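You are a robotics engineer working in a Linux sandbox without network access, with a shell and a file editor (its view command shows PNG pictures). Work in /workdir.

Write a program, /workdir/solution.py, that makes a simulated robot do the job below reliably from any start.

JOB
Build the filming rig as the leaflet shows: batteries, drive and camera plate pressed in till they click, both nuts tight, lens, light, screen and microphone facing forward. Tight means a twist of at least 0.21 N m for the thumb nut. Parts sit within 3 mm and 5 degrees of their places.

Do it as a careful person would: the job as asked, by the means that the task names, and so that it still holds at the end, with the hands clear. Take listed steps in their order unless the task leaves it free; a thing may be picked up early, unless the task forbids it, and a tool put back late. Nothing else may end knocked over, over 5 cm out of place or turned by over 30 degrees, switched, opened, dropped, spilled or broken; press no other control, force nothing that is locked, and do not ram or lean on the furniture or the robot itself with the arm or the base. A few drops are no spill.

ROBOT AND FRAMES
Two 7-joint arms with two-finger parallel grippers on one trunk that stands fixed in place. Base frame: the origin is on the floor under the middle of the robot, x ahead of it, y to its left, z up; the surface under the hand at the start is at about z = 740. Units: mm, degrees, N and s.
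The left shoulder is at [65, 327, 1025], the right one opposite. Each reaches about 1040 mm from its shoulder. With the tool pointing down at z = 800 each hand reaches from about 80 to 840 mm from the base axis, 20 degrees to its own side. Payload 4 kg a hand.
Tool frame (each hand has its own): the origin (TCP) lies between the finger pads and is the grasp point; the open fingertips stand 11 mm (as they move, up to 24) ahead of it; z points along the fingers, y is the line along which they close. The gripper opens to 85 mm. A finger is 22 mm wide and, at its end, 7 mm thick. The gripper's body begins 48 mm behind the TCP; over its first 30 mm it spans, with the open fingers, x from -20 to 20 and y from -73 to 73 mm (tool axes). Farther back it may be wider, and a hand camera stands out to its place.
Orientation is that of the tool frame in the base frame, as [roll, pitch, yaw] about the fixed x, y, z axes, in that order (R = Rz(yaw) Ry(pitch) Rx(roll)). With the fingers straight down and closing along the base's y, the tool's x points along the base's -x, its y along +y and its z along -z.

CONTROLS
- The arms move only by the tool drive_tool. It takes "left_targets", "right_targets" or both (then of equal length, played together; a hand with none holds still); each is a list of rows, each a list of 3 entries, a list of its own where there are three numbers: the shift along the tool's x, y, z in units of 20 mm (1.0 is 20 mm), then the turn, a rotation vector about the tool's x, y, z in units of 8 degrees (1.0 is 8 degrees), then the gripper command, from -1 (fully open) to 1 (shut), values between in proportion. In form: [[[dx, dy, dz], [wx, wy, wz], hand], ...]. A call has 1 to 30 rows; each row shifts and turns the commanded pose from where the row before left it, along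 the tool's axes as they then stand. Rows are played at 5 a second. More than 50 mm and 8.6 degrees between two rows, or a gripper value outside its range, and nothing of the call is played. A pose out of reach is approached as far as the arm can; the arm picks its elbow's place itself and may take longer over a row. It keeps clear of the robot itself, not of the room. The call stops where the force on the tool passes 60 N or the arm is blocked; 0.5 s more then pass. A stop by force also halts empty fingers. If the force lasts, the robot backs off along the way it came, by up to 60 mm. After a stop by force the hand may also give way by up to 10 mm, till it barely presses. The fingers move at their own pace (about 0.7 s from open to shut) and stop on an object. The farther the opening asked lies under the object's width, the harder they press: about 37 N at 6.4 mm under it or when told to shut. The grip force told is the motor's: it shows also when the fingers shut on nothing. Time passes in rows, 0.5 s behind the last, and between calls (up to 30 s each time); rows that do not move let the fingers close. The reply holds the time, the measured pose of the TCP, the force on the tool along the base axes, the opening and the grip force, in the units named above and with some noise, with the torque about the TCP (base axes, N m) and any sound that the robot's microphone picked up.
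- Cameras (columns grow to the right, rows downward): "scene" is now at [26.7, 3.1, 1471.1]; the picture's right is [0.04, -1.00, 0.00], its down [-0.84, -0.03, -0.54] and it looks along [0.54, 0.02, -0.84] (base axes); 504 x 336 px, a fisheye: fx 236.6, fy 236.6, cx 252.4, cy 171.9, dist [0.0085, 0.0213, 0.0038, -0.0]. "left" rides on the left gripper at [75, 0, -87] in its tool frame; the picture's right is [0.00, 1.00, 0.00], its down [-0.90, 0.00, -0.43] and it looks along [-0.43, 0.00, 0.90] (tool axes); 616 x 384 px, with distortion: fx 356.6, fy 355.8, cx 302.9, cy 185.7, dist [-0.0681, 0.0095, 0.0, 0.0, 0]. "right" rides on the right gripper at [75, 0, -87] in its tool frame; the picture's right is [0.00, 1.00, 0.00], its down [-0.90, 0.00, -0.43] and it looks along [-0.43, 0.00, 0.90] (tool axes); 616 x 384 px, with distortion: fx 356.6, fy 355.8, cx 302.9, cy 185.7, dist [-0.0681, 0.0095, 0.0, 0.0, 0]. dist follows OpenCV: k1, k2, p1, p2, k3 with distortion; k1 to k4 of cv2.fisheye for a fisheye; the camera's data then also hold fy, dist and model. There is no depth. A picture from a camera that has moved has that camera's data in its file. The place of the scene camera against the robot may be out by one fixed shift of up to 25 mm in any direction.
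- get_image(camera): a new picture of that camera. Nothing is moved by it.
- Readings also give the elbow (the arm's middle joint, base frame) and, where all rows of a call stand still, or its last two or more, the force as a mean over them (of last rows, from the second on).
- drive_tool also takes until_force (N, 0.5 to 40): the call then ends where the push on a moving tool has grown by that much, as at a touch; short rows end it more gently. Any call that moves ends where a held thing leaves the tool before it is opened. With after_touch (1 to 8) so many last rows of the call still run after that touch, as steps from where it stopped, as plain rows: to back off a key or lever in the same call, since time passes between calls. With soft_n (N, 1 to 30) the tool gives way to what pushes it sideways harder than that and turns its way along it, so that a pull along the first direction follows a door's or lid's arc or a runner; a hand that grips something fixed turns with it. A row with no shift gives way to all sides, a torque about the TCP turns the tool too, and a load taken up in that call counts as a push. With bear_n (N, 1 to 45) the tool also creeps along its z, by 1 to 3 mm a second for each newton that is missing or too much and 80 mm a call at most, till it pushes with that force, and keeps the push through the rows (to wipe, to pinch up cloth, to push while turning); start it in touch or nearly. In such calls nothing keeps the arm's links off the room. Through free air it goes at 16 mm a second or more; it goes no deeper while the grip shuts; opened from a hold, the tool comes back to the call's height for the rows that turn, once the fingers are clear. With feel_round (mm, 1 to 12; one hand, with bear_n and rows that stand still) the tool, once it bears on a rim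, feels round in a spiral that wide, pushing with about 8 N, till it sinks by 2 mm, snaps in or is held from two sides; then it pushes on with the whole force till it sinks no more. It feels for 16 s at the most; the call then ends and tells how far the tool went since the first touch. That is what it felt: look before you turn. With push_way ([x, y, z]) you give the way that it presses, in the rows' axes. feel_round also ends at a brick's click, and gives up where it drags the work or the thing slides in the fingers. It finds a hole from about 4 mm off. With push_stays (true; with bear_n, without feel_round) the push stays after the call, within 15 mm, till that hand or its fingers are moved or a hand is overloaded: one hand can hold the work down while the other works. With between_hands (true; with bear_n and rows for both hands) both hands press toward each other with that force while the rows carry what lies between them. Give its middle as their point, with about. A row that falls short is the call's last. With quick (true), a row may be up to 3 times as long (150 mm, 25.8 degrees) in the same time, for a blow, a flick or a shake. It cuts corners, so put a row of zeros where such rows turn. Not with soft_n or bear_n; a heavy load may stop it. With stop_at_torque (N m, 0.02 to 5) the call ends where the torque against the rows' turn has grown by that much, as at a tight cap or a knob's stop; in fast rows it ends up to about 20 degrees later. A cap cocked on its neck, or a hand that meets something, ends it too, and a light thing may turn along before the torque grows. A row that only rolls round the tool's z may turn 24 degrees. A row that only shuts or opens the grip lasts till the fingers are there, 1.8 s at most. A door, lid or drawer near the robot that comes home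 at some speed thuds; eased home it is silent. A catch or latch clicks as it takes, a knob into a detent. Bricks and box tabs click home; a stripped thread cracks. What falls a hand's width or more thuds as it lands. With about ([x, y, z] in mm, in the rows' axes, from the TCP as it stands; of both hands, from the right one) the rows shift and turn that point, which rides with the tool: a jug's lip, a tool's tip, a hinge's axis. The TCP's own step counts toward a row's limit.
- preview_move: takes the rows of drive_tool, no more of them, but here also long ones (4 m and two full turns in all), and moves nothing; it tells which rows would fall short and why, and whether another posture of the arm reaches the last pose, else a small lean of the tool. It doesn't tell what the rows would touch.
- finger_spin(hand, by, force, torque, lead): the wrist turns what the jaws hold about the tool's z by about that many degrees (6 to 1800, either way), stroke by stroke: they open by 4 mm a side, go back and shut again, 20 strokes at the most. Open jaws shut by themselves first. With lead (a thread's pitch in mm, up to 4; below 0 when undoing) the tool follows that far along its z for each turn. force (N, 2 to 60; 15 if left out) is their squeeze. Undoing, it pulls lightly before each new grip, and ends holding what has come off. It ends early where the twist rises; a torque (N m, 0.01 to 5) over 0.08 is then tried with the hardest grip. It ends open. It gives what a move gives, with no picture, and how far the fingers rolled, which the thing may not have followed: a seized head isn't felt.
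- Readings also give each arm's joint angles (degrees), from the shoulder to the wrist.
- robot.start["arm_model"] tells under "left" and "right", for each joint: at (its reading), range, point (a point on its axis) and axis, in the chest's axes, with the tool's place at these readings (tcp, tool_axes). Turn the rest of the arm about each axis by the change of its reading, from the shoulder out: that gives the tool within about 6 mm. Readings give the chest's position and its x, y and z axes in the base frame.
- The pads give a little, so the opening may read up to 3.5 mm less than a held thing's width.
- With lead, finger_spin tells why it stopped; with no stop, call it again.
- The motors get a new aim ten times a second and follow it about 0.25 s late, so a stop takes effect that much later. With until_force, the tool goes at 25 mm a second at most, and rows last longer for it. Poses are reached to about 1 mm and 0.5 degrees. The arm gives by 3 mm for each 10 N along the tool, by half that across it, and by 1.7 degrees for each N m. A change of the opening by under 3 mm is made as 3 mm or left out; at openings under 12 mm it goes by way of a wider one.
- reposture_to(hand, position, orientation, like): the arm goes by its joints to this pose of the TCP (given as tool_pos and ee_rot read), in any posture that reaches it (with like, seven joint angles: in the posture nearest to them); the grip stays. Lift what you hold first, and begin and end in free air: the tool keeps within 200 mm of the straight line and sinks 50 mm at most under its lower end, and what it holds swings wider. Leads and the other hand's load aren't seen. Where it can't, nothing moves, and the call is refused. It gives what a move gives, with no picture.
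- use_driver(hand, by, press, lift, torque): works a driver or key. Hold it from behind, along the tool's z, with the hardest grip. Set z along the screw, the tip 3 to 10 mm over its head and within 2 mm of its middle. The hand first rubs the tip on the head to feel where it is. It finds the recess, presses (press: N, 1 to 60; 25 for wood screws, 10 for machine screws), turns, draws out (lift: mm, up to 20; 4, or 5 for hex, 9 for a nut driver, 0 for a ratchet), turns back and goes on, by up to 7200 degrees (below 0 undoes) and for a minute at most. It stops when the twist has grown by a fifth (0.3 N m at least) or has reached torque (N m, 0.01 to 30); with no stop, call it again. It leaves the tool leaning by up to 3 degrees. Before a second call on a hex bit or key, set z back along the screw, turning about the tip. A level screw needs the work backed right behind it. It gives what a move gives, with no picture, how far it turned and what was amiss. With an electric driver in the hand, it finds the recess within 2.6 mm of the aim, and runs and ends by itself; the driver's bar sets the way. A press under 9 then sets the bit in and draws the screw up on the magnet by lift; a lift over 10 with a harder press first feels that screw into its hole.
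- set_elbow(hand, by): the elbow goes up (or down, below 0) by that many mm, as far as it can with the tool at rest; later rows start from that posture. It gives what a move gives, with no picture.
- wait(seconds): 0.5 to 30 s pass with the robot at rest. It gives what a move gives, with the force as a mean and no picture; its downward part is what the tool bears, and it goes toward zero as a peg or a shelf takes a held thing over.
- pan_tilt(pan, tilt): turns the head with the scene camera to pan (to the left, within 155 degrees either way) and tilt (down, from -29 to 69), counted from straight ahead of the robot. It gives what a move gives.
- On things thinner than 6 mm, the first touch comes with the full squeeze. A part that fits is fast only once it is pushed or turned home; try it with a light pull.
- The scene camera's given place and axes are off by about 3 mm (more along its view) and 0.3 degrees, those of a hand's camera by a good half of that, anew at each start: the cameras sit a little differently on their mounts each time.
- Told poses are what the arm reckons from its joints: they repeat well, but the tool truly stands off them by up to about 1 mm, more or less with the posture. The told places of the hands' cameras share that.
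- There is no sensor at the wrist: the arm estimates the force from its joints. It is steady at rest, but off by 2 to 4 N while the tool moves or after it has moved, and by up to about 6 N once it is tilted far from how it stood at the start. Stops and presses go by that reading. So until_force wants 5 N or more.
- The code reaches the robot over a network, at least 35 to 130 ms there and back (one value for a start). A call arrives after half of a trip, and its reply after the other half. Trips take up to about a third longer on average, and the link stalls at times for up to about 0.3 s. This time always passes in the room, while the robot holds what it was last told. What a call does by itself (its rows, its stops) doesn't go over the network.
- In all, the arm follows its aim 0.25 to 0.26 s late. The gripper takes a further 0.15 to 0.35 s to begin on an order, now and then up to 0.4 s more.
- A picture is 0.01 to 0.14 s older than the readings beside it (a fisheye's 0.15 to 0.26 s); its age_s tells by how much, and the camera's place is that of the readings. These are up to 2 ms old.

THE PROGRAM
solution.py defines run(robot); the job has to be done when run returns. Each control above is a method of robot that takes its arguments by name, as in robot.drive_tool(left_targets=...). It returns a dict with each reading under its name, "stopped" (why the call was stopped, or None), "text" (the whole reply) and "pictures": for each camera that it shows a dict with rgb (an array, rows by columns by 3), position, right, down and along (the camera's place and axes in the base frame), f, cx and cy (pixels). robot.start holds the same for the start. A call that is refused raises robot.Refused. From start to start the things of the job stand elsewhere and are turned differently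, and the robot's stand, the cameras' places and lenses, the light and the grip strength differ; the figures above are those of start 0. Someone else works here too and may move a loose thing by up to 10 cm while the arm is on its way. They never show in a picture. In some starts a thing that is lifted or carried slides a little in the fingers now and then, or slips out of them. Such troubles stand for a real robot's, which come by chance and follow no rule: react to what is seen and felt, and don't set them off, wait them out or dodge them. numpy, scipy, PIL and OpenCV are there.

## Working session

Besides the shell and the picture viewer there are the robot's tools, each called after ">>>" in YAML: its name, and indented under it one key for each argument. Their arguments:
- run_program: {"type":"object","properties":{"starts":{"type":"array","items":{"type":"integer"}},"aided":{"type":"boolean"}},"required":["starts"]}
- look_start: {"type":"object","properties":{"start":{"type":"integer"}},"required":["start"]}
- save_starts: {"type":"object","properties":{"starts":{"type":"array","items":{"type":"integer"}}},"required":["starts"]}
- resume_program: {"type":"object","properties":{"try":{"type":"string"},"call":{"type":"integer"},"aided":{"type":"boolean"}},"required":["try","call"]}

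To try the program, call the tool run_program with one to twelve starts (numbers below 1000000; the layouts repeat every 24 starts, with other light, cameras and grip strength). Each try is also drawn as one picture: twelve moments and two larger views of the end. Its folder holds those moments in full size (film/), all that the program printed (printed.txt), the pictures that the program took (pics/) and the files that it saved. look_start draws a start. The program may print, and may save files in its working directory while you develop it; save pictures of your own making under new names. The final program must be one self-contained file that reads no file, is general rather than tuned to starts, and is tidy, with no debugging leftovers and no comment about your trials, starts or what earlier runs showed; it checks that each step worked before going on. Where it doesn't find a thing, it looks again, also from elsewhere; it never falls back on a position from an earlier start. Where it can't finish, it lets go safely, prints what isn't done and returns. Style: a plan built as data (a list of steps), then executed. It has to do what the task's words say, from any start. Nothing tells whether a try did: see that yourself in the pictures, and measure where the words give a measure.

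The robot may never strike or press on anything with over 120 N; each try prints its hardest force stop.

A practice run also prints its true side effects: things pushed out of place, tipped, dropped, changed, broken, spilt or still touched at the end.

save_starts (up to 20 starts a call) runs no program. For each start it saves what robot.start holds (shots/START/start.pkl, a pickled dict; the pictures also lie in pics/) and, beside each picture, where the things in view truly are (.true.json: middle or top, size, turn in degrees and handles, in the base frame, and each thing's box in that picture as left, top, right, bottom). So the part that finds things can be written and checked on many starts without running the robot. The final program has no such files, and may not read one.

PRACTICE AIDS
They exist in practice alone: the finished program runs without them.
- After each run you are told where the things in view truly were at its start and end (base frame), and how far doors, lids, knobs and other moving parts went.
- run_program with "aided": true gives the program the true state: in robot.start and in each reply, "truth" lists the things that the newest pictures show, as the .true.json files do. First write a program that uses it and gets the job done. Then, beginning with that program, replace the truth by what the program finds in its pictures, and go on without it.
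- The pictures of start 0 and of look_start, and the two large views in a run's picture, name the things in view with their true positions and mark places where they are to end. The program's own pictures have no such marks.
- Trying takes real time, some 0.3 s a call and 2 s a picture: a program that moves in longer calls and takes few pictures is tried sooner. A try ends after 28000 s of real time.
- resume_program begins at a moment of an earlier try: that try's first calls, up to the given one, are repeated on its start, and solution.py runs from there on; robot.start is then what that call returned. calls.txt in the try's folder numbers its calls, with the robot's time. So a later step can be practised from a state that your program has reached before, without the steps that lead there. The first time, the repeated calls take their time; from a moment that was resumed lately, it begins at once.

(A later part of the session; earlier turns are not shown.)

```bash
cd /workdir; cat src/c_parts.py
```

```text
# ------------------------------------------------------------------------------- parts
# A part's frame has z up and its front toward -y, as it sits in the finished rig.

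@dataclass
class Pinch:
    """A place to grip: the line the fingers close along, a point on it, the width there.

    depths tells how far the fingertips may reach past the point, the safest hold first.
    """
    closing: np.ndarray
    point: tuple
    width: float
    depths: tuple
    cost: float = 0.0


@dataclass
class Grasp:
    """The tool's pose in a part's frame, the width between the fingers, and how the part looks once it is held."""
    tool: np.ndarray
    width: float
    cost: float = 0.0
    appearance: Shape = None

    @property
    def blind(self):
        """Whether the hand's camera sees the part edge on, and so cannot tell if it slides."""
        return self.width < 5


@dataclass(eq=False)
class Kind:
    """A kind of part.

    A keyed part has one end that belongs at the bottom, though both look alike. panel is the log of how much
    brighter than its body the screen or lamp on its front is.
    """
    name: str
    shape: Shape
    pinches: list
    reversible: bool = False
    round_about: np.ndarray = None
    ends_alike: bool = False
    keyed: bool = False
    panel: float = 0.0

    @cached_property
    def symmetries(self):
        """The half turns that leave the part looking the same."""
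        turns = [0 * Z] + [180 * Z] * self.reversible + [180 * Y] * self.ends_alike
        turns += [180 * X] * (self.reversible and self.ends_alike)
        return [self.turned(vector) for vector in turns]

    @cached_property
    def equivalents(self):
        """The symmetries, with a round part's turns about its axis added in small steps."""
        spins = [0 * Z] if self.round_about is None else np.outer(range(0, 360, 15), self.round_about)
        return np.array([same @ self.turned(spin) for same in self.symmetries for spin in spins])

    @cached_property
    def interchanges(self):
        """The equivalents that do not turn a keyed part end for end."""
        return self.equivalents[self.equivalents[:, 2, 2] > 0] if self.keyed else self.equivalents

    @cached_property
    def flips(self):
        """The turns that do make a difference, though they leave the main body looking much the same."""
        half = self.shape.solids[0].half
        flips = [self.turned(vector) for vector in Rotation.create_group('O').as_rotvec(degrees=True)]
        return [flip for flip in flips
                if not among(self.equivalents, flip) and np.allclose(np.abs(flip[:3, :3] @ half), half, atol=1.5)]

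    def pinch_holds(self, facing):
        """The (fingertips' pose, width, cost) of each pinch at each depth."""
        for pinch in self.pinches:
            frame = shift(*pinch.point) @ turn(swing(Y, pinch.closing)) @ facing
            for rank, depth in enumerate(pinch.depths):
                yield frame @ shift(z=depth), pinch.width, pinch.cost + 22 * rank

    def corner_holds(self, facing):
        """The same for the nearest corner of a box-shaped body, by which it can be turned over."""
        body = self.shape.solids[0]
        depth = np.clip(2 * body.half - 2, 1.5 * body.half, 22)
        for closing, (share, cost) in itertools.product((X, Y, Z), ((1.0, 70), (0.65, 100))):
            frame, width = turn(swing(Y, closing)) @ facing, 2 * body.half @ closing
            offset = np.sign(frame[:3, 2].round(3)) * (share * depth - body.half - 11 * np.abs(frame[:3, 0]))
            if body.axis is None and body.half.min() > 5 and width < 73 and norm(offset) < 50:
                yield placed(body.middle + offset, frame), width, cost

    @cached_property
    def grasps(self):
        """Every hold, at each pitch and either way round, that leaves room for the hand."""
        grasps = []
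        for facing in itertools.starmap(pointing_down, itertools.product((0, 180), range(0, 360, 15))):
            for tips, width, cost in (*self.pinch_holds(facing), *self.corner_holds(facing)):
                tool = tips @ shift(z=-fingertip(width))
                points = apply(inverse(tool), self.shape.points)
                if all(hand_shape(round(width + play)).distance(points).min() > 1 for play in (4, 12)):
                    grasps.append(Grasp(tool, width, cost))
        return grasps

    def turned(self, vector):
        whole = Y * self.panel if self.round_about is None else True
        middle = np.where(whole, self.shape.middle, self.shape.solids[0].middle)
        return shift(*middle) @ turn(vector) @ shift(*-middle)

    def nearest(self, pose, other):
        """Of the poses that are the same as pose for this part, the one turned most like other."""
        poses = pose @ self.equivalents
        return poses[np.argmax(np.sum(poses[:, :3, :3] * other[:3, :3], axis=(1, 2)))]

    def likeliest(self, pose, last):
        """Of the poses that look like pose, the one that stands like the last one, or has toppled away from it."""
        away = unit(apply(pose - last, self.shape.middle) * [1, 1, 0])
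        top = last[:3, 2] + 0.9 * last[2, 2] * away + 0.3 * Z
        return max((pose @ same for same in self.symmetries), key=lambda way: round(way[:3, 2] @ top, 3))

    def tilt(self, pose):
        """How far the part is from standing as it does in the rig."""
        if self.round_about is Y:
            return abs(90 - angle_between(pose[:3, 1], Z))
        return min(angle_between((pose @ same)[:3, 2], Z) for same in self.symmetries)

    def settled(self, pose):
        """The nearest pose in which the part lies exactly in one of its rests."""
        ups = (np.array(self.rests)[:, None] @ self.equivalents)[..., 2, :3].reshape(-1, 3) @ pose[:3, :3].T
        flat = turn(swing(ups[np.argmax(ups[:, 2])], Z)) @ pose
        return placed(apply(pose, self.shape.middle), flat) @ shift(*-self.shape.middle)

    @cached_property
    def rests(self):
        """The distinct ways the part can lie on a table, its upright one first."""
        if not self.pinches or self.round_about is Y:
            return [np.eye(4)]
        hull = ConvexHull(np.vstack(self.shape.hulls))
        a, b, c = hull.points[hull.simplices].transpose(1, 0, 2)
        normals, areas = hull.equations[:, :3], norm(np.cross(b - a, c - a))
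        areas = (normals @ normals.T > 0.985) @ areas
        downs, least = [-Z], (0.2 if self.round_about is None else 0.05) * areas.max()
        for down in normals[np.argsort(-areas)][:np.sum(areas > least)]:
            images = np.array([s[:3, :3] @ d for s in self.symmetries for d in downs])
            axis = self.round_about
            gaps = norm(images - down) if axis is None else np.abs((images - down) @ axis)
            if gaps.min() > 0.25:
                downs.append(down)
        return [turn(swing(down, -Z) if down[2] < 0.999 else 180 * X) for down in downs]


@dataclass(eq=False)
class Part:
    """One thing of the kit. It has no pose while it is not found."""
    kind: Kind
    pose: np.ndarray = None
    first_pose: np.ndarray = None
    last_pose: np.ndarray = None
    grasp: Grasp = None
    in_rig: bool = False

    @property
    def body(self):
        return self.kind.shape, self.pose


def socket(x, y, width, depth, z):
    return [box(around(x, width), around(y, depth), z, 'grey'),
            box(around(x, width - 5), around(y, depth - 5), (z[1], z[1]), 'grey', facing=Z)]


def both_sides(near, far):
    return (-far, -near), (near, far)


def foot(y=0.0):
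    return box(14.2, around(y, 14.2), (0, 23), 'metal', 1)


BASE = Kind(
    'base',
    Shape('plain', 7.0, [
        box(270, 150, (2, 16), 'dark', 1),
        *socket(-95, 46, 64.2, 44.2, (16, 24)), *socket(-15, 46, 64.2, 44.2, (16, 24)),
        *socket(85, 50, 58.2, 20.2, (16, 29)), *socket(0, -20, 58.2, 46.2, (16, 21)),
        *(post(x, -20, (-0.9, 133.5), 7.7, 'metal', 3) for x in (-110, 110))]),
    [])
BATTERY = Kind(
    'battery',
    Shape('cell', 4.0, [
        box(56, 36, (0, 26), 'grey', 1.2), box(28.2, 35.6, (26, 26), 'green', facing=Z),
        *(box(28.2, (18 * s, 18 * s), (7, 25.8), 'green', facing=s * Y) for s in (-1, 1))]),
    [*(Pinch(Y, (x, 0, 19), 36, (9, 5), 2 * abs(x)) for x in (0, -13, 13)),
     Pinch(X, (0, 0, 19), 56, (9, 5), 4), Pinch(Z, (0, 0, 13), 26, (8, 0), 20)],
    reversible=True)
DRIVE = Kind(
    'drive',
    Shape('blue', 4.0, [box(50, 12, (0, 60), 'blue', 2.2)]),
    [*(Pinch(Y, (0, 0, z), 12, (16, 10)) for z in (40, 20)),
     *(Pinch(X, (0, 0, z), 50, (16, 8, 3, -2), 15) for z in (42, 18))],
    reversible=True, ends_alike=True, keyed=True)
PLATE = Kind(
    'camera plate',
    Shape('red', 4.0, [
        box(50, 38, (0, 14), 'red', 1), *(post(x, 0, (10, 20.5), 3.6, 'metal', 1.5) for x in (-15, 15))]),
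    [Pinch(Y, (0, 0, 9), 38, (8, 6, 4, 2)), Pinch(X, (0, 0, 9), 50, (8, 6, 4, 2), 4),
     Pinch(Z, (0, 0, 7), 14, (8, 0), 20)],
    reversible=True)
CAMERA = Kind(
    'camera',
    Shape('plain', 5.0, [
        box(112, 45, (0, 68), 'dark', 1.5), barrel(0, (-58.5, -20), 35, 48, 'dark', 2.5),
        post(38, 0, (66, 72.5), 19.5, 'dark', 0.5), post(-40, 1.5, (66, 73), 16, 'dark', 0.5),
        post(-22, 1.8, (66, 73), 8.3, 'metal', 0.5)]),
    [*(Pinch(Y, (x, 0, 52), 45, (18, 10)) for x in (-39, 39)),
     Pinch(X, (0, -40, 35), 48, (12,), 40), Pinch(Z, (0, 4, 34), 68, (14, 6), 40)])
GRIP = Kind(
    'wooden grip',
    Shape('brown', 4.5, [
        post(0, 0, (0, 100), 30.3, 'gloss'), post(0, 0, (4, 96), 33, 'brown', 0.5),
        post(0, 0, (100, 100), 8.7, 'metal', facing=Z), post(0, 0, (0, 0), 10, 'metal', facing=-Z)]),
    [Pinch(Y, (0, 0, z), 33, (18, 12, 6)) for z in (80, 20)],
    round_about=Z, ends_alike=True, keyed=True)
BAR = Kind(
    'top bar',
    Shape('plain', 5.0, [
        box(256, 36, (0, 8), 'grey'), *(s for x in (-60, 0, 60) for s in socket(x, 0, 22.1, 22.1, (8, 21))),
        *(post(x, 0, (z, z), 8.4, 'metal', facing=up) for x in (-110, 110) for z, up in ((8, Z), (0, -Z)))]),
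    [*(Pinch(Y, (x, 0, 4), 36, (13, 10, 7, 5, 3), abs(x)) for x in (0, -30, 30, -80, 80)),
     *(Pinch(closing, (0, 0, 15), 22, (6, 3, 0, -3), 40) for closing in (X, Y)),
     *(Pinch(Z, (x, y, 4), 8, (8,), 70) for x in (-30, 30) for y in (-8, 8))],
    reversible=True)
NUT = Kind(
    'thumb nut',
    Shape('red', 2.5, [
        post(0, 0, (0, 14), 28.3, 'red', 2), post(0, 0, (14, 14), 8.1, 'metal', facing=Z),
        post(0, 0, (0, 0), 8.5, 'metal', facing=-Z)]),
    [Pinch(Y, (0, 0, 7), 29, (6, 4.5, 3, 1, -2.2))],
    round_about=Z, ends_alike=True)
LIGHT = Kind(
    'light',
    Shape('plain', 4.0, [
        box(72, 18, (20, 70.5), 'dark', 1), foot(-2.5), box(70, (-17, -8), (20, 25.5), 'dark'),
        box(64, (-9, -9), (25, 66.5), 'panel', facing=-Y),
        *(box(x, (-16.7, -8), (20, 72), 'dark') for x in both_sides(33.7, 36)),
        *(box(x, (-16.7, -14.6), (20, 72), 'dark') for x in both_sides(28.1, 36))]),
    [Pinch(Y, (0, 0, 52), 18, (18, 10)), Pinch(X, (0, -3, 52), 72, (16, 8, 3), 15)],
    panel=0.6)
RECEIVER = Kind(
    'receiver',
    Shape('plain', 3.0, [
        box(36.4, 18.4, (21.6, 56.2), 'white', 1.4), foot(), box(26, (-9.2, -9.2), (34, 51), 'panel', facing=-Y)]),
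    [Pinch(Y, (0, 0, 40), 18, (16, 10)), Pinch(X, (0, 0, 42), 36, (16, 8, 3, 0), 4)],
    panel=-0.9)
CRADLE = Kind(
    'cradle',
    Shape('red', 3.0, [
        box(29.7, 44.6, (21.6, 25.6), 'red', 0.7), foot(),
        *(box(29.7, y, (23, 29.6), 'red') for y in both_sides(16.4, 22.3)),
        *(box(x, y, (23, 45), 'red') for x in both_sides(10.4, 14.85) for y in both_sides(16.4, 22.3))]),
    [Pinch(Y, (0, 0, 26), 44.6, (11, 8, 5)), Pinch(X, (0, 0, 24), 29.7, (14, 9, 6, 3), 8)],
    reversible=True)
FILTER = Kind(
    'filter',
    Shape('orange', 4.0, [box(64, 3, (0, 62), 'orange', 0.3)]),
    [*(Pinch(Y, (0, 0, z), 3, (12, 3)) for z in (50, 12)),
     *(Pinch(X, (0, 0, z), 64, (8, 0.7, -1.9, -5.2), 40) for z in (48, 14))],
    reversible=True, ends_alike=True, keyed=True)
MICROPHONE = Kind(
    'microphone',
    Shape('plain', 4.0, [
        barrel(0, (-40, 64.5), 0, 19.5, 'dark', 1.5), barrel(0, 30, 0, 24, 'grey', 0.5),
        barrel(0, (-63.5, -40), 0, 26.2, 'grey', 6), barrel(0, (-52, -27.5), 0, 26.2, 'grey', 1)]),
    [Pinch(X, (0, 0, 0), 24, (12, 9, 6)), Pinch(X, (0, 30, 0), 19.5, (11, 8, 5), 60),
     Pinch(X, (0, -38, 0), 26, (12, 8), 80)],
    round_about=Y)

# The most distinct parts come first, so that they can be ruled out when the rest is sought.
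KIT = (BASE, DRIVE, FILTER, GRIP, GRIP, PLATE, CRADLE, NUT, NUT, CAMERA, BAR, BATTERY, BATTERY,
       MICROPHONE, LIGHT, RECEIVER)
```

```bash
cd /workdir; cat src/e_find.py
```

```text
# ----------------------------------------------------------------------------- finding

TABLE_Z = 740.0
BOARD_Z = TABLE_Z + 8
VOXEL = 4.0
PLAUSIBLE, CONVINCING = 0.2, 0.36


def best_views(views, point, count=5):
    showing = [view for view in views if view.project(point)[1]]
    return sorted(showing, key=lambda view: norm(view.eye - point) + 200 * ~view.unhidden(point[None], [])[0])[:count]


def colour_hull(views, tint, known, origin, cells):
    """For each voxel, how surely all views show the tint there, the known parts aside."""
    total = np.zeros((cells[2], cells[0], cells[1], 2), np.float32)
    for view in views:
        explained = view.cover(known)
        if tint == 'cell':
            explained &= (view.colours['green'] < 128) | view.cover([k for k in known if k[0] is BATTERY.shape])
        usable = ~(explained | view.cover(view.blockers))
        image = np.float32(np.dstack([usable * view.colours[tint] / 255, usable]))
        for level, layer in enumerate(view.layers(image, origin, cells, VOXEL)):
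            total[level] += layer
    return np.ascontiguousarray(((total[..., 0] / np.maximum(total[..., 1], 1.5)) ** 2).transpose(1, 2, 0))


@lru_cache(maxsize=None)
def templates(kind):
    """For each way of lying or leaning and each heading: the turn, and voxels in and around the part."""
    shape, chance = kind.shape, np.random.default_rng(0)
    skin, normals = (a[shape.skin_colours != 'metal'] for a in (shape.skin, shape.skin_normals))
    inner, outer = skin - min(2, shape.solids[0].half.min()) * normals, skin + 7 * normals
    turns, probes, drops = [], [], []
    for rest in kind.rests + [turn(lean * X) for lean in (25, 45, 65) if kind is GRIP]:
        beside = ~(shape.hides(outer, 1e4 * rest[2, :3]) | shape.hides(outer, -1e4 * rest[2, :3]))
        above = normals @ rest[2, :3] > 0.5
        share = (shape.distance(outer) > 4) * (0.8 * beside / beside.sum() + 0.2 * above / above.sum())
        pairs = np.stack([chance.choice(inner, 90), chance.choice(outer, 90, p=share / share.sum())], axis=1)
        upright = abs(rest[2, 2]) > 0.99
        sweep = 0 if upright and kind.round_about is Z else 90 if upright and kind.reversible else 180
        for angle in spaced(sweep, min(15, np.degrees(7 / shape.radius))):
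            turns.append(turn(angle * Z) @ rest)
            probes.append(np.round(apply(turns[-1], pairs - shape.middle) / VOXEL).astype(int))
            drops.append(-apply(rest, shape.corners - shape.middle)[:, 2].min())
    return turns, probes, drops


def proposals(views, kind, known, low, high, count):
    """The upright and the lying poses between two corners at which the part best fills its colour hull."""
    margin = kind.shape.radius + 12
    origin = np.array([low[0] - margin, low[1] - margin, TABLE_Z - 12])
    cells = [int(n) for n in np.ceil((high + margin * np.array([1, 1, 2]) - origin) / VOXEL)]
    hull = colour_hull(views, kind.shape.tint, known, origin, cells)
    strides, border = np.array(hull.strides) // hull.itemsize, int(margin / VOXEL)
    likely = ndimage.maximum_filter(hull.max(axis=2), 3) > 0.45
    pace = 1 if kind.shape.radius < 60 else 2
    columns = (pace * np.argwhere(likely[border:-border:pace, border:-border:pace]) + border) @ strides[:2]
    found = []
    for turned, probes, drop in zip(*templates(kind)):
        levels = np.round((np.arange(low[2], high[2] + 1, 2 * VOXEL) + drop - origin[2]) / VOXEL).astype(int)
        spots, offsets = (columns[:, None] + levels).ravel(), probes @ strides
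        for used, kept in ((14, 600), (40, 80), (90, 12)):
            values = hull.ravel().take(spots[:, None, None] + offsets[:used], mode='clip').mean(axis=1)
            scores = values[:, 0] - 0.8 * values[:, 1]
            order = np.argsort(-scores)[:kept]
            spots, scores = spots[order], scores[order]
        found += [(score, spot, turned) for score, spot in zip(scores, spots)]
    chosen = {True: [], False: []}
    for _, spot, turned in sorted(found, key=lambda item: -item[0]):
        middle, group = origin + VOXEL * np.array(np.unravel_index(spot, hull.shape)), chosen[turned[2, 2] > 0.999]
        if len(group) < count:
            near = [pose for pose in group if norm(apply(pose, kind.shape.middle) - middle) < 0.8 * kind.shape.radius]
            if len(near) < 3 and all(np.sum(pose[:3, :3] * turned[:3, :3]) < 2.8 for pose in near):
                group.append(shift(*middle) @ turned @ shift(*-kind.shape.middle))
    return chosen[True] + chosen[False]


class Bench:
    """What is known of the work place: the green board, its wooden stands, bumps that were felt, and the parts."""

    def __init__(self, board=None, half=None):
        self.parts = [Part(kind, in_rig=kind is BASE) for kind in KIT]
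        self.base = self.parts[0]
        self.board, self.half, self.stands, self.bumps = board, half, None, []

    def bodies(self, *left_out):
        return [part.body for part in self.parts if part.pose is not None and not part.grasp and part not in left_out]

    def off_board(self, points):
        """How far the points lie outside the board's outline; negative over the board."""
        return np.max(np.abs(apply(inverse(self.board), points)[..., :2]) - self.half, axis=-1)

    def over_base(self, part):
        middle = apply(inverse(self.base.pose) @ part.pose, part.kind.shape.middle)
        return np.all(np.abs(middle[:2]) < BASE.shape.high[:2])

    def headroom(self, points, doubt):
        """How far the lowest point is above the table or the board, taken as larger by doubt."""
        return np.min(points[:, 2] - np.where(self.off_board(points) < doubt, BOARD_Z, TABLE_Z))

    def overlap(self, part, pose):
        """How deep a part at this pose would reach into other parts."""
        points = apply(pose, part.kind.shape.skin)
        near = [(shape, other) for shape, other in self.bodies(part)
                if norm(points - apply(other, shape.middle)).min() < shape.radius]
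        return -min((shape.distance(apply(inverse(other), points)).min() for shape, other in near), default=0.0)

    def find_board(self, views):
        origin = np.array([100.0, -900.0, BOARD_Z])
        green = colour_hull(views, 'board', [], origin, (250, 450, 1))[..., 0] > 0.3
        green = ndimage.binary_opening(green, iterations=2)
        labels, count = ndimage.label(ndimage.binary_dilation(green, iterations=5))
        if not count:
            raise Setback('the board is not in view')
        cells = np.argwhere(green & (labels == np.bincount(labels[green]).argmax()))
        middle, size, angle = cv2.minAreaRect(np.float32(origin[:2] + VOXEL * cells))
        quarters = round(angle / 90)
        self.board = shift(*middle, BOARD_Z) @ turn((angle - 90 * quarters) * Z)
        self.half = np.roll(size, quarters) / 2 + VOXEL

    def find_stands(self, views):
        origin = self.board[:3, 3] + [*-(self.half + 40), VOXEL]
        cells = (*np.int32((2 * self.half + 80) / VOXEL), 4)
        points = origin + VOXEL * np.argwhere(colour_hull(views, 'wood', self.bodies(), origin, cells) > 0.3)
        self.stands = points[self.off_board(points) < -12]

    def judge(self, views, part, pose):
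        """Fits a loose part near a pose, standing or not. Returns a score from 0 to 1 and the pose."""
        kind, shape, others = part.kind, part.kind.shape, self.bodies(part)
        views = best_views(views, apply(pose, shape.solids[0].middle))
        results = [scored(views, shape, pose, others)]
        free = results[0][1]
        guess = next((kind.settled(p) for p in (free, pose) if close_to(kind.settled(p), p, np.inf, 15)), None)
        if guess is not None:
            if kind is BASE or np.ptp(shape.corners @ (kind.nearest(free, guess) - guess)[2, :3]) < 5.5:
                results = [] if kind is BASE else [scored(views, shape, guess, others, freedom=UPRIGHT)]
            height = self.headroom(apply(guess, shape.corners), -3)
            score, guess = scored(views, shape, shift(z=-height * (abs(height) < 8)) @ guess, others, freedom=STANDING)
            results.append((1.15 * score, guess))
        score, pose = highest(results)
        above_ground = ramp(self.headroom(apply(pose, shape.corners), -8), -14, -3)
        unhindered = 1 - 0.15 * ramp(self.overlap(part, pose), 2, 5)
        return score * above_ground * unhindered * (1.0 if kind.tilt(pose) < 35 else 0.85), pose

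    def refine(self, views, part, pose):
        """Like judge, but also tries the part shifted lengthwise, where repeated edges can mislead a fit."""
        best, size = self.judge(views, part, pose), part.kind.shape.high - part.kind.shape.low
        steps = np.outer((0, -0.045, 0.045, -0.08, 0.08), size * (size == size.max()))
        return highest([best] + [self.judge(views, part, best[1] @ shift(*step)) for step in steps])

    def faced(self, views, part, pose):
        """The pose, turned round if the part's screen or lamp is rather seen on the other side."""
        kind, others = part.kind, self.bodies(part)
        if not kind.panel:
            return pose
        results, nearest = [], best_views(views, pose[:3, 3])
        for way, lead in ((pose, 1.0), (pose @ kind.turned(180 * Z), 0.0)):
            score, fitted = scored(nearest, kind.shape, way, others, freedom=SETTLED, tolerances=FINE)
            results.append((lead + 40 * score + sum(panel_vote(view, kind, fitted, others) for view in views), way))
        return highest(results)[1]

    def seek(self, views, part, on_rig=False):
        """The best (score, pose) for a part anywhere on or near the board, or else up on the rig."""
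        kind, reach = part.kind, self.half + 110
        alike = ('plain', 'cell') if kind.shape.tint in ('plain', 'cell') else (kind.shape.tint,)
        known = [body for body in self.bodies(part) if body[0].tint in alike]
        low, high = self.board[:3, 3] - [*reach, BOARD_Z - TABLE_Z], self.board[:3, 3] + [*reach, 16]
        if on_rig:
            corners = apply(self.base.pose, BASE.shape.corners)
            low, high = corners.min(axis=0), corners.max(axis=0) + 16 * Z

        def credit(result):
            return result[0] * (1 - 0.4 * ramp(self.off_board(apply(result[1], kind.shape.middle)), 10, 70))

        def likeliest(count):
            best = sorted(found, key=credit)[-count:]
            return [result[1] for result in best if credit(result) >= 0.5 * credit(best[-1])]

        guesses = proposals(views, kind, known, low, high, 6)
        heights = [self.headroom(apply(pose, kind.shape.corners), -3) for pose in guesses]
        guesses += [shift(z=-height) @ pose for pose, height in zip(guesses, heights) if 7 < height < 30]
        found = [self.judge(views, part, pose) for pose in guesses]
        found += [self.judge(views, part, pose @ flip) for pose in likeliest(5) for flip in kind.flips]
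        found = [self.refine(views, part, pose) for pose in likeliest(4)]
        found += [self.refine(views, part, pose @ flip) for pose in likeliest(1) for flip in kind.flips]
        return max(found, key=credit, default=(0.0, None))

    def take_stock(self, views):
        """Confirms the loose parts where they were, and seeks those that are not clearly there."""
        loose = {part: 0.0 for part in self.parts if not part.in_rig and not part.grasp}
        for part in [part for part in loose if part.pose is not None]:
            part.last_pose = part.pose
            loose[part], pose = self.judge(views, part, part.pose)
            part.pose = pose if loose[part] > PLAUSIBLE else None
        for part in [part for part in loose if loose[part] < CONVINCING]:
            score, pose = highest([self.seek(views, part), (loose[part], part.pose)])
            if score < CONVINCING and part.first_pose is not None:
                aloft = self.seek(views, part, on_rig=True)
                score, pose = aloft if aloft[0] > 1.4 * score else (score, pose)
            if score > PLAUSIBLE:
                last = self.board if part.last_pose is None else part.last_pose
                part.pose = self.faced(views, part, part.kind.likeliest(pose, last))
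                part.first_pose = part.pose if part.first_pose is None else part.first_pose
        self.find_stands(views)

    @property
    def rig(self):
        return [part for part in self.parts if part.in_rig]

    def move_rig(self, move):
        for part in self.rig:
            part.pose = move @ part.pose

    def fit_rig(self, views, guess=np.eye(4)):
        """Fits the rig as a whole. Returns how well its edges agree, and how far it has moved."""
        bodies = [(part.kind.shape, guess @ part.pose) for part in self.rig]
        move, support = fit(views, bodies, self.bodies(*self.rig), LEVEL)
        return support, move @ guess

    def find_rig(self, views):
        _, pose = Bench(self.board, self.half).seek(views, Part(BASE))
        if self.base.pose is None:
            self.base.pose = pose
        if self.base.pose is None:
            raise Setback('the base is not in view')
        guesses = [self.base.pose] + ([] if pose is None else [pose, pose @ turn(180 * Z)])
        support, move = highest(self.fit_rig(best_views(views, guess[:3, 3]), guess @ inverse(self.base.pose))
                                for guess in guesses)
        if support < PLAUSIBLE:
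            raise Setback('the base is not in view')
        self.move_rig(move)
```

```bash
cd /workdir; cat src/h_handle.py
```

```text
# ---------------------------------------------------------------------------- handling

SURVEY_Z = TABLE_Z + 355


class Handler:
    """Looks, carries and sets down, with one arm over the bench at a time."""

    def __init__(self, robot):
        self.sounds = []
        self.arms = {hand: Arm(robot, hand, self.sounds) for hand in SIDES}
        self.arm = self.arms['left']
        self.bench = Bench()
        self.surveys, self.calibrated = 0, False

    def way_up(self, tool):
        """Poses that lead from a tool pose to where hand and load swing clear of all parts."""
        arm = self.arm
        top = max([BOARD_Z + 140] + [apply(pose, shape.corners)[:, 2].max() for shape, pose in self.bench.bodies()])
        tips = apply(inverse(arm.load.grasp.tool), arm.load.kind.shape.corners) if arm.load else np.zeros((1, 3))
        length = max(norm(tips + WRIST_TO_TCP * Z).max(), WRIST_TO_TCP + 25)
        rise = max(top + 45 + length - apply(tool, -WRIST_TO_TCP * Z)[2], 0)
        return [raised(arm.hand, tool, min(rise / 2, 90)), eased(arm.hand, shift(z=rise) @ tool)]

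    def in_lane(self, tool):
        """The pose drawn back from whatever stands behind the board."""
        behind = apply(inverse(self.bench.board), tool[:3, 3])[0] - self.bench.half[0]
        return shift(-max(behind + 130, 0)) @ tool if tool[2, 3] < SURVEY_Z - 10 else tool

    def facing(self, pose, point):
        """The pose, tilted about the wrist as far as it has to be for the camera to see a point ahead of it."""
        for _ in range(8):
            _, down, along = apply(inverse(pose @ self.arm.mount), point)
            tilted = about_wrist(pose, 5 * unit(swing(pose[:3, 2], point - pose[:3, 3])))
            if down > -0.3 * along and angle_between(pose[:3, 2], point - pose[:3, 3]) < 40:
                break
            pose = tilted if strain(self.arm.hand, tilted) < np.inf else pose
        return pose

    def asides(self, tool, distance=70):
        """Two poses high over a tool pose, the handier first, from which the camera sees it at a slant."""
        top = self.way_up(tool)[-1]
        across = distance * unit(top[:3, 1] * [1, 1, 0])
        sides = [within_reach(self.arm.hand, shift(*(side * across)) @ top) for side in (-1, 1)]
        return sorted(sides, key=lambda pose: 2 * pose[0, 3] + norm(to_wrist(self.arm.hand, pose)))

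    def look_over(self, part, tool):
        """Views of a part at a tool pose: upright ones if the tool leans far, and one of a panel or its back."""
        poses, views, outward = self.asides(tool)[:1], [], heading(tool[:3, 3] - shoulder(self.arm.hand))
        if angle_between(tool[:3, 2], -Z) > 20:
            poses = self.asides(placed(tool[:3, 3], pointing_down(outward)))
        if part.kind.panel:
            yaw = outward + wrap(2 * (heading(part.pose[:, 1]) + 90 - outward)) / 2
            poses.insert(0, self.asides(placed(tool[:3, 3], pointing_down(yaw)), 125)[0])
        for pose in poses:
            self.fly_over(self.facing(pose, apply(part.pose, part.kind.shape.middle)))
            views.append(self.look())
        return views

    def climb(self):
        way = self.way_up(self.arm.aim)
        if self.bench.board is not None and not close_to(self.arm.aim, self.in_lane(way[-1]), 8, 1):
            self.arm.move(*way, self.in_lane(way[-1]))

    def park(self):
        if not close_to(self.arm.aim, self.arm.parking, 20, 10):
            self.climb()
            self.arm.swing_to(self.arm.parking)

    def use(self, hand):
        if hand != self.arm.hand:
            self.park()
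            self.arm = self.arms[hand]
        return self.arm

    def fly_over(self, tool):
        """Brings the hand to the clear pose over a tool pose."""
        top = self.way_up(tool)[-1]
        if not close_to(self.way_up(self.arm.aim)[-1], top, 90, 25):
            self.climb()
            self.arm.swing_to(self.in_lane(top), tool)
        if not close_to(self.arm.aim, top, 2, 1):
            self.arm.move(*self.way_up(self.arm.aim), top)

    def come_down(self, tool):
        self.arm.move(*reversed(self.way_up(tool)), tool)

    def look(self):
        view, part = self.arm.look(), self.arm.load
        if part:
            if not self.arm.holds(part.grasp.width):
                raise Setback(f'the {part.kind.name} slipped out of the fingers')
            part.pose = view.tool @ inverse(part.grasp.tool)
            view.blockers.append(part.body)
        return view

    def load_is_steady(self, view):
        """Renews the grasp from how the load now looks in the fingers; tells whether it has hardly slid."""
        part, grasp, bare = self.arm.load, self.arm.load.grasp, copy.copy(view)
        if grasp.blind:
            return True
        bare.blockers, pads = view.blockers[:1], view.tool @ shift(z=10)
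        move, support = fit([bare], [(grasp.appearance, part.pose)], (), HELD_FIRM, SHARP[2:], pads)
        results = [(1.05 * support, move)]
        for x, z, pitch in itertools.product((0, -5, 5), (0, -5, 5, 11, 19), (0, -9, 9, -20, 20, -35, 35)):
            guess = pads @ shift(x, 0, z) @ turn(pitch * Y) @ inverse(pads)
            move, support = fit([bare], [(grasp.appearance, guess @ part.pose)], (), HELD_SLIDING, SHARP, pads)
            move = move @ guess
            way, angle = apply(move, pads[:3, 3]) - pads[:3, 3], norm(turn_of(move))
            oddness = (angle / 30) ** 2 + (norm(way[:2]) / 20) ** 2 + (way[2] / (18 if way[2] > 0 else 50)) ** 2
            results.append((support * (1 - min(oddness, 0.3)), move))
        _, move = highest(results)
        steady, part.pose = close_to(move @ part.pose, part.pose, 3, 2), move @ part.pose
        part.grasp = replace(grasp, tool=inverse(part.pose) @ view.tool)
        return steady

    def survey(self):
        """Photographs the whole bench with both hands, from other places each time, and finds all parts."""
        bench, views = self.bench, {}
        for hand in SIDES:
            self.use(hand)
            self.park()
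        for hand in SIDES:
            self.use(hand)
            views[hand] = [self.look()]
        if bench.board is None:
            bench.find_board(sum(views.values(), []))
        depth, spread = ((110, 0), (135, 50), (70, -50))[self.surveys % 3]
        self.surveys += 1
        for hand, side in SIDES.items():
            arm = self.use(hand)
            spots = [(-depth, 450), (-depth, 270), (-depth, 90), (depth, 90), (depth, 270), (depth, 450)]
            for x, y in spots:
                spot = apply(bench.board, [x - 30, side * (y + spread), SURVEY_Z - BOARD_Z])
                arm.swing_to(within_reach(hand, placed(spot, pointing_down(0, 25))))
                views[hand].append(self.look())
        bench.find_board(sum(views.values(), []))
        bench.find_rig(sum(views.values(), []))
        if not self.calibrated:
            for hand in reversed(SIDES):
                self.calibrate_camera(hand, views[hand])
            self.calibrated = True
            bench.move_rig(bench.fit_rig(best_views(sum(views.values(), []), bench.base.pose[:3, 3], 6))[1])
        bench.take_stock(sum(views.values(), []))

    def calibrate_camera(self, hand, views):
        """Adds three views of the base to a hand's views, and finds from all how its camera sits."""
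        arm, spot = self.use(hand), self.bench.base.pose[:3, 3] + [-20, 40 * SIDES[hand], 190]
        for yaw in (-120, 0, 120):
            arm.swing_to(within_reach(hand, placed(spot, pointing_down(heading(spot - shoulder(hand)) + yaw))))
            views.append(self.look())
        arm.mount = calibrate(views, *self.bench.base.body)

    def take(self, transfer):
        """Looks at a part once more from close by; if it lies as planned, grips it and lifts it."""
        arm, part, grasp, tool = self.use(transfer.hand), transfer.part, transfer.grasp, transfer.pick.tool
        upward = unit(Z - tool[2, 1] * tool[:3, 1])
        hover = raised(arm.hand, tool, 65, upward)
        self.climb()
        arm.set_opening(max(transfer.pick.opening, 40))
        views = self.look_over(part, hover)
        self.fly_over(hover)
        self.come_down(hover)
        views.append(self.look())
        flips = part.kind.flips if part.kind.tilt(part.pose) > 35 else []
        score, pose = highest(self.bench.refine(views, part, part.pose @ flip) for flip in (np.eye(4), *flips))
        pose = part.kind.nearest(pose, part.pose)
        if score < (PLAUSIBLE if close_to(pose, part.pose, 9, 15) else CONVINCING):
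            raise Setback(f'the {part.kind.name} is not where it was')
        planned, part.pose = part.pose, self.bench.faced(views, part, pose)
        if not close_to(part.pose, planned, 5, 6):
            return
        tool = part.pose @ inverse(planned) @ tool
        arm.set_opening(transfer.pick.opening)
        arm.aim = hover
        arm.line(*(raised(arm.hand, tool, height, upward) for height in (50, 30)), tool,
                 stride=5, until_force=TOUCH + 1)
        if not close_to(arm.pose, tool, 4, 2):
            tips = apply(arm.pose, [(0, side * (arm.width / 2 + 6), fingertip(arm.width)) for side in (-1, 1)])
            self.bench.bumps.extend(tips[tips[:, 2] < BOARD_Z + 30])
            raise Setback(f'the fingers met something beside the {part.kind.name}')
        arm.set_opening(0)
        if not arm.holds(grasp.width):
            raise Setback(f'the fingers did not close on the {part.kind.name}')
        view, error, shape = arm.look(), inverse(tool) @ arm.pose, part.kind.shape
        pose = view.tool @ inverse(grasp.tool @ shift(*(error[:3, 3] * [1, 0, 1])) @ turn(turn_of(error) * Y))
        pose = fit([view], [(shape, pose)], (), HELD_FIRM, FINE, view.tool)[0] @ pose
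        part.grasp = replace(grasp, tool=inverse(pose) @ view.tool, appearance=as_seen(view, shape, pose))
        arm.load = part
        if not arm.line(shift(z=20) @ arm.aim, stride=5, until_force=20):
            self.let_go()
            raise Setback(f'the {part.kind.name} did not come up in the fingers')

    def let_go(self):
        """Opens the fingers a little; a load is taken to stay where it is."""
        arm, part = self.arm, self.arm.load
        if part:
            part.last_pose = arm.pose @ inverse(part.grasp.tool)
            part.pose = part.last_pose if arm.holds(part.grasp.width) else None
            part.grasp = arm.load = None
        arm.set_opening(max(arm.width + PLACE_PLAY[0], 15))

    def set_down(self, target=None):
        """Sets the load down at a target or on a free spot, letting go a little early if the fingers need it."""
        arm, part = self.arm, self.arm.load
        planner, heights = Planner(self.bench, part), (0, 1.5, 5, 12)
        target = target or planner.stopover()
        target = Target([shift(z=height) @ pose for height in heights for pose in target.poses],
                        [cost + 20 * height for height in heights for cost in target.costs])
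        for _ in range(4):
            tool = planner.reach(arm.hand, target, part.grasp).tool
            tool = planner.any_spot(arm.hand) if tool is None else tool
            self.fly_over(tool)
            if self.load_is_steady(self.look()):
                self.come_down(shift(z=target.rise) @ tool)
                arm.line(shift(z=-6) @ tool, stride=3, until_force=TOUCH - 1)
                self.let_go()
                return
        raise Setback(f'the {part.kind.name} keeps sliding in the fingers')

    def recover(self):
        """Frees the hand after a setback, keeping a load that it still holds."""
        arm = self.arm
        arm.line(arm.aim)
        if not arm.holds(arm.load.grasp.width) if arm.load else arm.opening == 0:
            self.let_go()
        self.climb()
```

```bash
cd /workdir; cat src/i_build.py
```

```text
# ---------------------------------------------------------------------------- building

ATTEMPTS = 16
STOPOVER_COST, UPENDING_COST = 50.0, 150.0
SEARCHES = ({'force': 11, 'feel_round': 2}, {'force': 18, 'feel_round': 4}, {'force': 18, 'feel_round': 2})
CLICK_FORCE = 44.0
PUSHES = ({'force': CLICK_FORCE / 2}, *[{'force': CLICK_FORCE}] * 2, {'force': CLICK_FORCE, 'feel_round': 2})
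SHOE_PLAY, MICROPHONE_TAIL = 6.0, (0, 50, 9.75)
NUT_TORQUE, NUT_PITCH, NUT_TRAVEL, FIRST_STROKE = 0.38, 1.25, 7.5, 250.0


@dataclass
class Step:
    """One step of the leaflet: a part goes straight down onto a host and is then finished.

    The part meets its host at entry mm over its seat, and is lowered to proud mm over it.
    """
    title: str
    kind: Kind
    host: Kind
    seat: tuple
    entry: float
    proud: float
    finish: Callable


class Builder(Handler):
    """Carries out the steps."""

    @property
    def clicked(self):
        """Whether a catch has been heard to take during this step, and not to pop open again."""
        return bool(self.sounds) and self.sounds[-1] != 'pop'

    def host(self, step):
        return next(part for part in self.bench.rig if part.kind is step.host)

    def seat(self, step):
        return self.host(step).pose @ shift(*step.seat)

    def target(self, step):
        """The seat, or the way into it from where the part may be let go if the fingers have no room."""
        if step.kind is NUT:
            return Target([self.seat(step) @ shift(z=NUT_TRAVEL)], [0], 20, lean=5, roll=FIRST_STROKE)
        heights = np.linspace(0, np.clip(0.65 * step.entry, step.proud + 3, 55), 6)
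        poses, costs = [self.seat(step) @ shift(z=height) for height in heights], list(8 * np.sqrt(heights))
        if step.kind in (GRIP, FILTER):
            poses += [pose @ step.kind.turned(180 * Y) for pose in poses]
            costs += [cost + UPENDING_COST for cost in costs]
        return Target(poses, costs, step.entry + 10)

    def height_over_seat(self, step, pose):
        """How high a part stands over its seat; infinite if it is not in line with it."""
        kind, seat = step.kind, self.seat(step)
        offset = inverse(seat) @ kind.nearest(pose, seat)
        way, axis = apply(offset, kind.shape.middle) - kind.shape.middle, kind.round_about
        angle = norm(turn_of(offset)) if axis is None else angle_between(offset[:3, :3] @ axis, axis)
        return abs(way[2]) if norm(way[:2]) < 2.5 and angle < 5 else np.inf

    def loose(self, step):
        return [part for part in self.bench.parts
                if part.kind is step.kind and part.pose is not None and not (part.in_rig or part.grasp)]

    def is_seated(self, step, part):
        upended = part.kind is DRIVE and part.pose[2, 2] < 0
        return not upended and self.height_over_seat(step, part.pose) < step.proud + 2

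    def carry_out(self, step):
        """Works at a step, looking the bench over again after each setback; tells whether it got done."""
        upset, stopovers = self.bench.stands is None, 0
        self.sounds.clear()
        for _ in range(ATTEMPTS):
            try:
                if upset:
                    self.recover()
                    self.survey()
                upset = False
                seated = [part for part in self.loose(step) if self.is_seated(step, part)]
                part = seated[0] if seated else self.bring(step, STOPOVER_COST * (1 + 3 * stopovers))
                if part:
                    step.finish(self, step, part)
                    part.pose, part.in_rig = part.kind.settled(part.pose), True
                    return True
                stopovers += 1
            except Exception as setback:
                print(f'{step.title}: {setback}')
                upset = True
        return False

    def fetch(self, step, stopover_cost):
        """Takes a part for a step, first any that is in the way. Returns where it has to stop over, if anywhere."""
        parts = list(filter(self.bench.over_base, self.loose(step))) or self.loose(step)
        planners = [Planner(self.bench, part) for part in parts]
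        if not planners:
            raise Setback(f'no {step.kind.name} is in sight')
        seat = self.target(step)
        side, stopover = unit((self.seat(step) - self.bench.base.pose)[:2, 3]), None
        best = min((planner.transfer(planner.part.pose, seat) for planner in planners),
                   key=lambda way: way.cost - (way.part.pose[:2, 3] @ side / 10 if way.part else 0))
        for planner in planners if best.cost > stopover_cost + 70 else ():
            place = planner.stopover(seat)
            transfer = planner.transfer(planner.part.pose, place)
            transfer.cost += stopover_cost
            if transfer.cost < best.cost:
                best, stopover = transfer, place
        if best.part is None:
            self.draw_out(random.choice(planners))
            raise Setback(f'the {step.kind.name} lay where it could not be gripped')
        self.take(best)
        return stopover

    def bring(self, step, stopover_cost):
        """Returns a part that is lowered into its seat and still held, or None if it lies on the board yet."""
        loaded = [hand for hand, arm in self.arms.items() if arm.load]
        stopover = None if loaded else self.fetch(step, stopover_cost)
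        part = self.use(loaded[0]).load if loaded else self.arm.load
        if not part or stopover is None and self.insert(step, part):
            return part
        self.set_down(stopover or Planner(self.bench, part).stopover(self.target(step)))
        return None

    def insert(self, step, part):
        """Lines the held part up by sight and lowers it; tells whether it went in."""
        arm, host, misses = self.arm, self.host(step), 0

        def goal(height):
            return shift(z=height) @ host.pose @ on_host @ part.grasp.tool

        for _ in range(7):
            tool = Planner(self.bench, part).reach(arm.hand, self.target(step), part.grasp).tool
            if tool is None or misses == (1 if part.grasp.blind else 2):
                break
            early = self.height_over_seat(step, tool @ inverse(part.grasp.tool))
            on_host = inverse(host.pose) @ shift(z=-early) @ tool @ inverse(part.grasp.tool)
            self.fly_over(raised(arm.hand, goal(0), step.entry + 20))
            if not self.check_approach():
                continue
            self.come_down(raised(arm.hand, goal(0), step.entry + 20))
            if not self.check_approach(host):
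                continue
            arm.settle(goal(step.entry + 8))
            if self.lower(step, goal(0), early):
                return True
            misses += 1
        return False

    def check_approach(self, host=None):
        """Renews the pose of the rig, and of a host with play in it, if they show. Tells whether the load is steady."""
        view, bench = self.look(), self.bench
        if sum(t.weight.sum() for t in trace([view], [part.body for part in bench.rig], (), 1)) > 40:
            support, move = bench.fit_rig([view])
            if support < 1.4 * PLAUSIBLE:
                raise Setback('the rig is not where it was')
            bench.move_rig(move)
            if host not in (None, bench.base):
                host.pose = scored([view], *host.body, bench.bodies(host), freedom=HELD_FIRM, tolerances=FINE)[1]
        return self.load_is_steady(view)

    def lower(self, step, seated, early):
        """Lowers the load to early mm over its seat, feeling for the opening if it lands before that."""
        arm, enough = self.arm, max(step.proud, early) + 2.5
        inside = np.clip(step.entry - 4, enough, max(enough, 20))

        def height():
            return arm.pose[2, 3] - seated[2, 3]

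        for search in (*SEARCHES, None):
            drop = height() - early + 5
            if arm.reading('contact_force')[2] < 2 * TOUCH:
                arm.line(shift(z=-drop) @ arm.aim, stride=3 if drop < 40 else 5, until_force=TOUCH)
            if not arm.holds(arm.load.grasp.width):
                raise Setback(f'the {step.kind.name} slipped out of the fingers')
            if search is None or height() < enough:
                break
            arm.bear_down(**search)
            if height() < enough:
                break
        return height() < inside

    def inspect(self, step, part, doubt=0.95):
        """Draws the empty hand back, looks at the part twice and returns its height over the seat.

        The part counts as seated if it fits there doubt times as well as at its present pose.
        """
        arm = self.arm
        part.pose = self.seat(step) if part.pose is None else part.pose
        arm.move(shift(z=25) @ arm.aim, raised(arm.hand, arm.aim, 60), stride=26)
        arm.set_opening(max(arm.opening, 45))
        views = [self.look()]
        views += self.look_over(part, arm.aim)
        self.bench.move_rig(self.bench.fit_rig(views)[1])
        seated, left = (scored(views, part.kind.shape, guess, self.bench.bodies(part), freedom=SETTLED, tolerances=FINE)
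                        for guess in (self.seat(step), part.kind.nearest(part.pose, self.seat(step))))
        score, pose = seated if seated[0] > doubt * left[0] else left
        part.pose = self.bench.faced(views, part, pose)
        height = self.height_over_seat(step, part.pose)
        if score < PLAUSIBLE or height > step.entry + 2:
            raise Setback(f'the {part.kind.name} is not seen in its place')
        return height

    def reach_over(self, part, grasps, opening):
        """Brings whichever empty hand suits best to just over one of several tool poses on a part."""
        planner, target = Planner(self.bench, part), Target([part.pose], [0], 20)
        hand, reach = min(((hand, planner.reach(hand, target, grasp)) for hand in SIDES for grasp in grasps),
                          key=lambda option: option[1].cost + 10 * (option[0] != self.arm.hand))
        if reach.tool is None:
            raise Setback(f'the {part.kind.name} is out of reach')
        self.use(hand)
        self.fly_over(reach.tool)
        self.arm.set_opening(opening)
        self.come_down(shift(z=target.rise) @ reach.tool)
        return reach.tool

    def poise(self, part, spot, gap=0):
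        """Brings the empty fingers over a spot of a part, and returns the tool pose at which they would meet it."""
        tips = (placed(spot, pointing_down(heading(part.pose[:, 0]) + yaw, lean))
                for yaw in range(0, 360, 45) for lean in (0, -15, 15))
        pokes = [Grasp(inverse(part.pose) @ tip @ shift(z=-fingertip(gap)), gap) for tip in tips]
        return self.reach_over(part, pokes, gap)

    def touch_top(self, part, spot, gap=0):
        """Like poise, and then brings the fingers down till they touch."""
        tool = self.poise(part, spot, gap)
        self.arm.line(shift(z=-3) @ tool, stride=3, until_force=TOUCH)
        return tool

    def draw_out(self, planner):
        """Draws a part that cannot be gripped to where it has more room, with the fingertips on its top."""
        part = planner.part
        skin = apply(part.pose, part.kind.shape.skin)
        self.touch_top(part, skin[np.argmax(skin[:, 2] - norm((skin - skin.mean(axis=0))[:, :2]) / 4)])
        self.arm.bear_down(TOUCH + 1, planner.way_out())

    def press_top(self, step, part, force):
        """Presses on a part with the shut fingers and returns the height over the seat that they feel."""
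        body, part.pose = part.kind.shape.solids[0], self.seat(step)
        tool = self.touch_top(part, apply(part.pose, body.middle + body.half * Z), 16 if part.kind is GRIP else 0)
        for share in (0.5, 1.0, 1.0):
            self.arm.bear_down(share * force)
        return self.arm.pose[2, 3] - tool[2, 3]

    def let_rest(self, step, part):
        if part.grasp:
            self.let_go()
            if self.inspect(step, part) < 2.5:
                return
        self.press_top(step, part, 12)
        if self.inspect(step, part) > 3:
            raise Setback(f'the {part.kind.name} stands proud')

    def lay_in(self, step, part):
        """Lets the microphone rest and eases its tail down, since its heavy head can tip the cradle in the shoe."""
        depth = 3 if part.grasp else 5
        if part.grasp:
            self.let_go()
        part.pose = self.seat(step)
        slant = part.pose[:3, :3] @ [0, -0.6, 0.8]
        tool = self.poise(part, apply(part.pose, MICROPHONE_TAIL))
        self.arm.settle(shift(*(16 * slant)) @ tool)
        self.arm.line(shift(*(-depth * slant)) @ tool, stride=1, until_force=TOUCH)
        self.arm.move(shift(*(6 * slant)) @ tool, stride=1)
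        part.pose = self.host(step).pose @ turn(SHOE_PLAY * X) @ shift(*step.seat)
        if self.inspect(step, part, doubt=1.05) > 2.5 or part.kind.tilt(part.pose) > 4:
            raise Setback('the microphone does not lie level')

    def push_home(self, step, part):
        """Pushes a held part down, if the fingers are over its middle and clear of its socket."""
        arm, width = self.arm, part.grasp.width
        tip = apply(part.grasp.tool, fingertip(width) * Z)
        if norm(tip[:2]) < 8 and tip[2] > step.entry + 1 and arm.aim[2, 2] < -0.9:
            for push in PUSHES:
                if arm.holds(width) and not self.clicked:
                    arm.bear_down(**push)

    def click_in(self, step, part):
        """Pushes the part home as it is held, or else by pressing on its top."""
        if part.grasp:
            self.push_home(step, part)
            self.let_go()
            if self.inspect(step, part) < 2.5 and self.clicked:
                return
        height = self.press_top(step, part, CLICK_FORCE)
        if part.kind is DRIVE and height < 1.5 and not self.clicked:
            part.pose = part.pose @ DRIVE.turned(180 * Y)
            raise Setback('the drive went down without a click and has to be turned over')
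        if height > 3 or not self.clicked:
            raise Setback(f'the {part.kind.name} has not clicked')

    def start_thread(self):
        """Turns the held nut most of a turn onto its rod, and tries with a light pull whether it has caught."""
        arm = self.arm
        touch, axis = arm.pose, (arm.pose @ inverse(arm.load.grasp.tool))[:3, 3]
        roll = np.clip(spare_roll(arm.hand, arm.reading('joint angles')), 60, FIRST_STROKE)
        stroke = np.array([0, 0, -1, 0, 0, -roll])
        arm.aim = touch
        arm.line(*(shift(z=-2) @ nudge(share * stroke, axis) @ touch for share in (0, 0.5, 1)), stop_at_torque=0.5)
        turned = placed([*arm.pose[:2, 3], touch[2, 3]], arm.pose)
        arm.line(shift(z=3) @ turned, stride=2)
        if arm.pose[2, 3] > touch[2, 3] + 1.2:
            self.set_down()
            raise Setback('the nut has not caught its thread')
        arm.move(shift(z=-1) @ turned)

    def screw_down(self, step, part):
        """Runs a nut down till the twist rises, and once more to be sure that it turns no further."""
        pinch = part.kind.pinches[0]
        lift = 3.5 + fingertip(pinch.width)
        travel = NUT_TRAVEL if part.grasp else self.height_over_seat(step, part.pose)
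        if part.grasp:
            self.start_thread()
        else:
            part.pose = self.seat(step) @ shift(z=travel)
            tool = self.reach_over(part, [Grasp(shift(z=lift) @ pointing_down(0), pinch.width)], pinch.width + 12)
            self.arm.move(tool, stride=3, until_force=TOUCH)
        arm, was_tight = self.arm, False
        part.grasp = arm.load = None
        for degrees in (360, 900, 900, 720, 720, 720, 720):
            rolled, tight = arm.spin(degrees, NUT_TORQUE, NUT_PITCH)
            travel = max(travel - NUT_PITCH * rolled / 360, 0)
            score, part.pose = scored([self.look()], part.kind.shape, self.seat(step) @ shift(z=travel),
                                      self.bench.bodies(part), freedom=SETTLED, tolerances=FINE)
            if score < PLAUSIBLE:
                raise Setback('the nut is not on its rod')
            if tight and was_tight:
                break
            was_tight = tight
            spot = [*part.pose[:2, 3], self.seat(step)[2, 3] + travel + lift]
            arm.settle(placed(spot, pointing_down(heading(arm.pose[:, 0]))))
        else:
            raise Setback('the nut does not get tight')
        if self.inspect(step, part) > 2.5:
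            raise Setback('the nut binds before it is down')

    def stand_clear(self):
        """Sets down what is still held and parks both arms."""
        for hand in (self.arm.hand, *SIDES):
            try:
                arm = self.use(hand)
                self.recover()
                if arm.load:
                    self.set_down()
                self.park()
            except Exception as setback:
                print(f'While standing clear: {setback}')


# ---------------------------------------------------------------------------- the plan
# Left and right are as seen from the rig's front, the side away from the batteries.

PLAN = [
    Step('press in the left battery', BATTERY, BASE, (-95, 46, 16), 8, 4.5, Builder.click_in),
    Step('press in the right battery', BATTERY, BASE, (-15, 46, 16), 8, 4.5, Builder.click_in),
    Step('press in the drive', DRIVE, BASE, (85, 50, 16), 13, 4.5, Builder.click_in),
    Step('press in the camera plate', PLATE, BASE, (0, -20, 16), 5, 4, Builder.click_in),
    Step('set the camera on its plate', CAMERA, PLATE, (0, 0, 14), 7, 0.5, Builder.let_rest),
    Step('slide the left grip on', GRIP, BASE, (-110, -20, 16), 117, 1.5, Builder.let_rest),
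    Step('slide the right grip on', GRIP, BASE, (110, -20, 16), 117, 1.5, Builder.let_rest),
    Step('lay the top bar on', BAR, BASE, (0, -20, 116), 17, 1.5, Builder.let_rest),
    Step('tighten the left thumb nut', NUT, BASE, (-110, -20, 124), 9, NUT_TRAVEL, Builder.screw_down),
    Step('tighten the right thumb nut', NUT, BASE, (110, -20, 124), 9, NUT_TRAVEL, Builder.screw_down),
    Step('stand the light in its shoe', LIGHT, BAR, (-60, 2.5, 8), 13, 1, Builder.let_rest),
    Step('stand the receiver in its shoe', RECEIVER, BAR, (0, 0, 8), 13, 1, Builder.let_rest),
    Step('stand the cradle in its shoe', CRADLE, BAR, (60, 0, 8), 13, 1, Builder.let_rest),
    Step('slide the filter into the light', FILTER, LIGHT, (0, -11.7, 26), 46, 1.5, Builder.let_rest),
    Step('lay the microphone in its cradle', MICROPHONE, CRADLE, (0, 0, 40), 15, 0.5, Builder.lay_in),
]


def run(robot):
    builder = Builder(robot)
    undone = list(itertools.dropwhile(builder.carry_out, PLAN))
    builder.stand_clear()
    print('Not done: ' + '; '.join(step.title for step in undone) if undone else 'The rig is built.')
```

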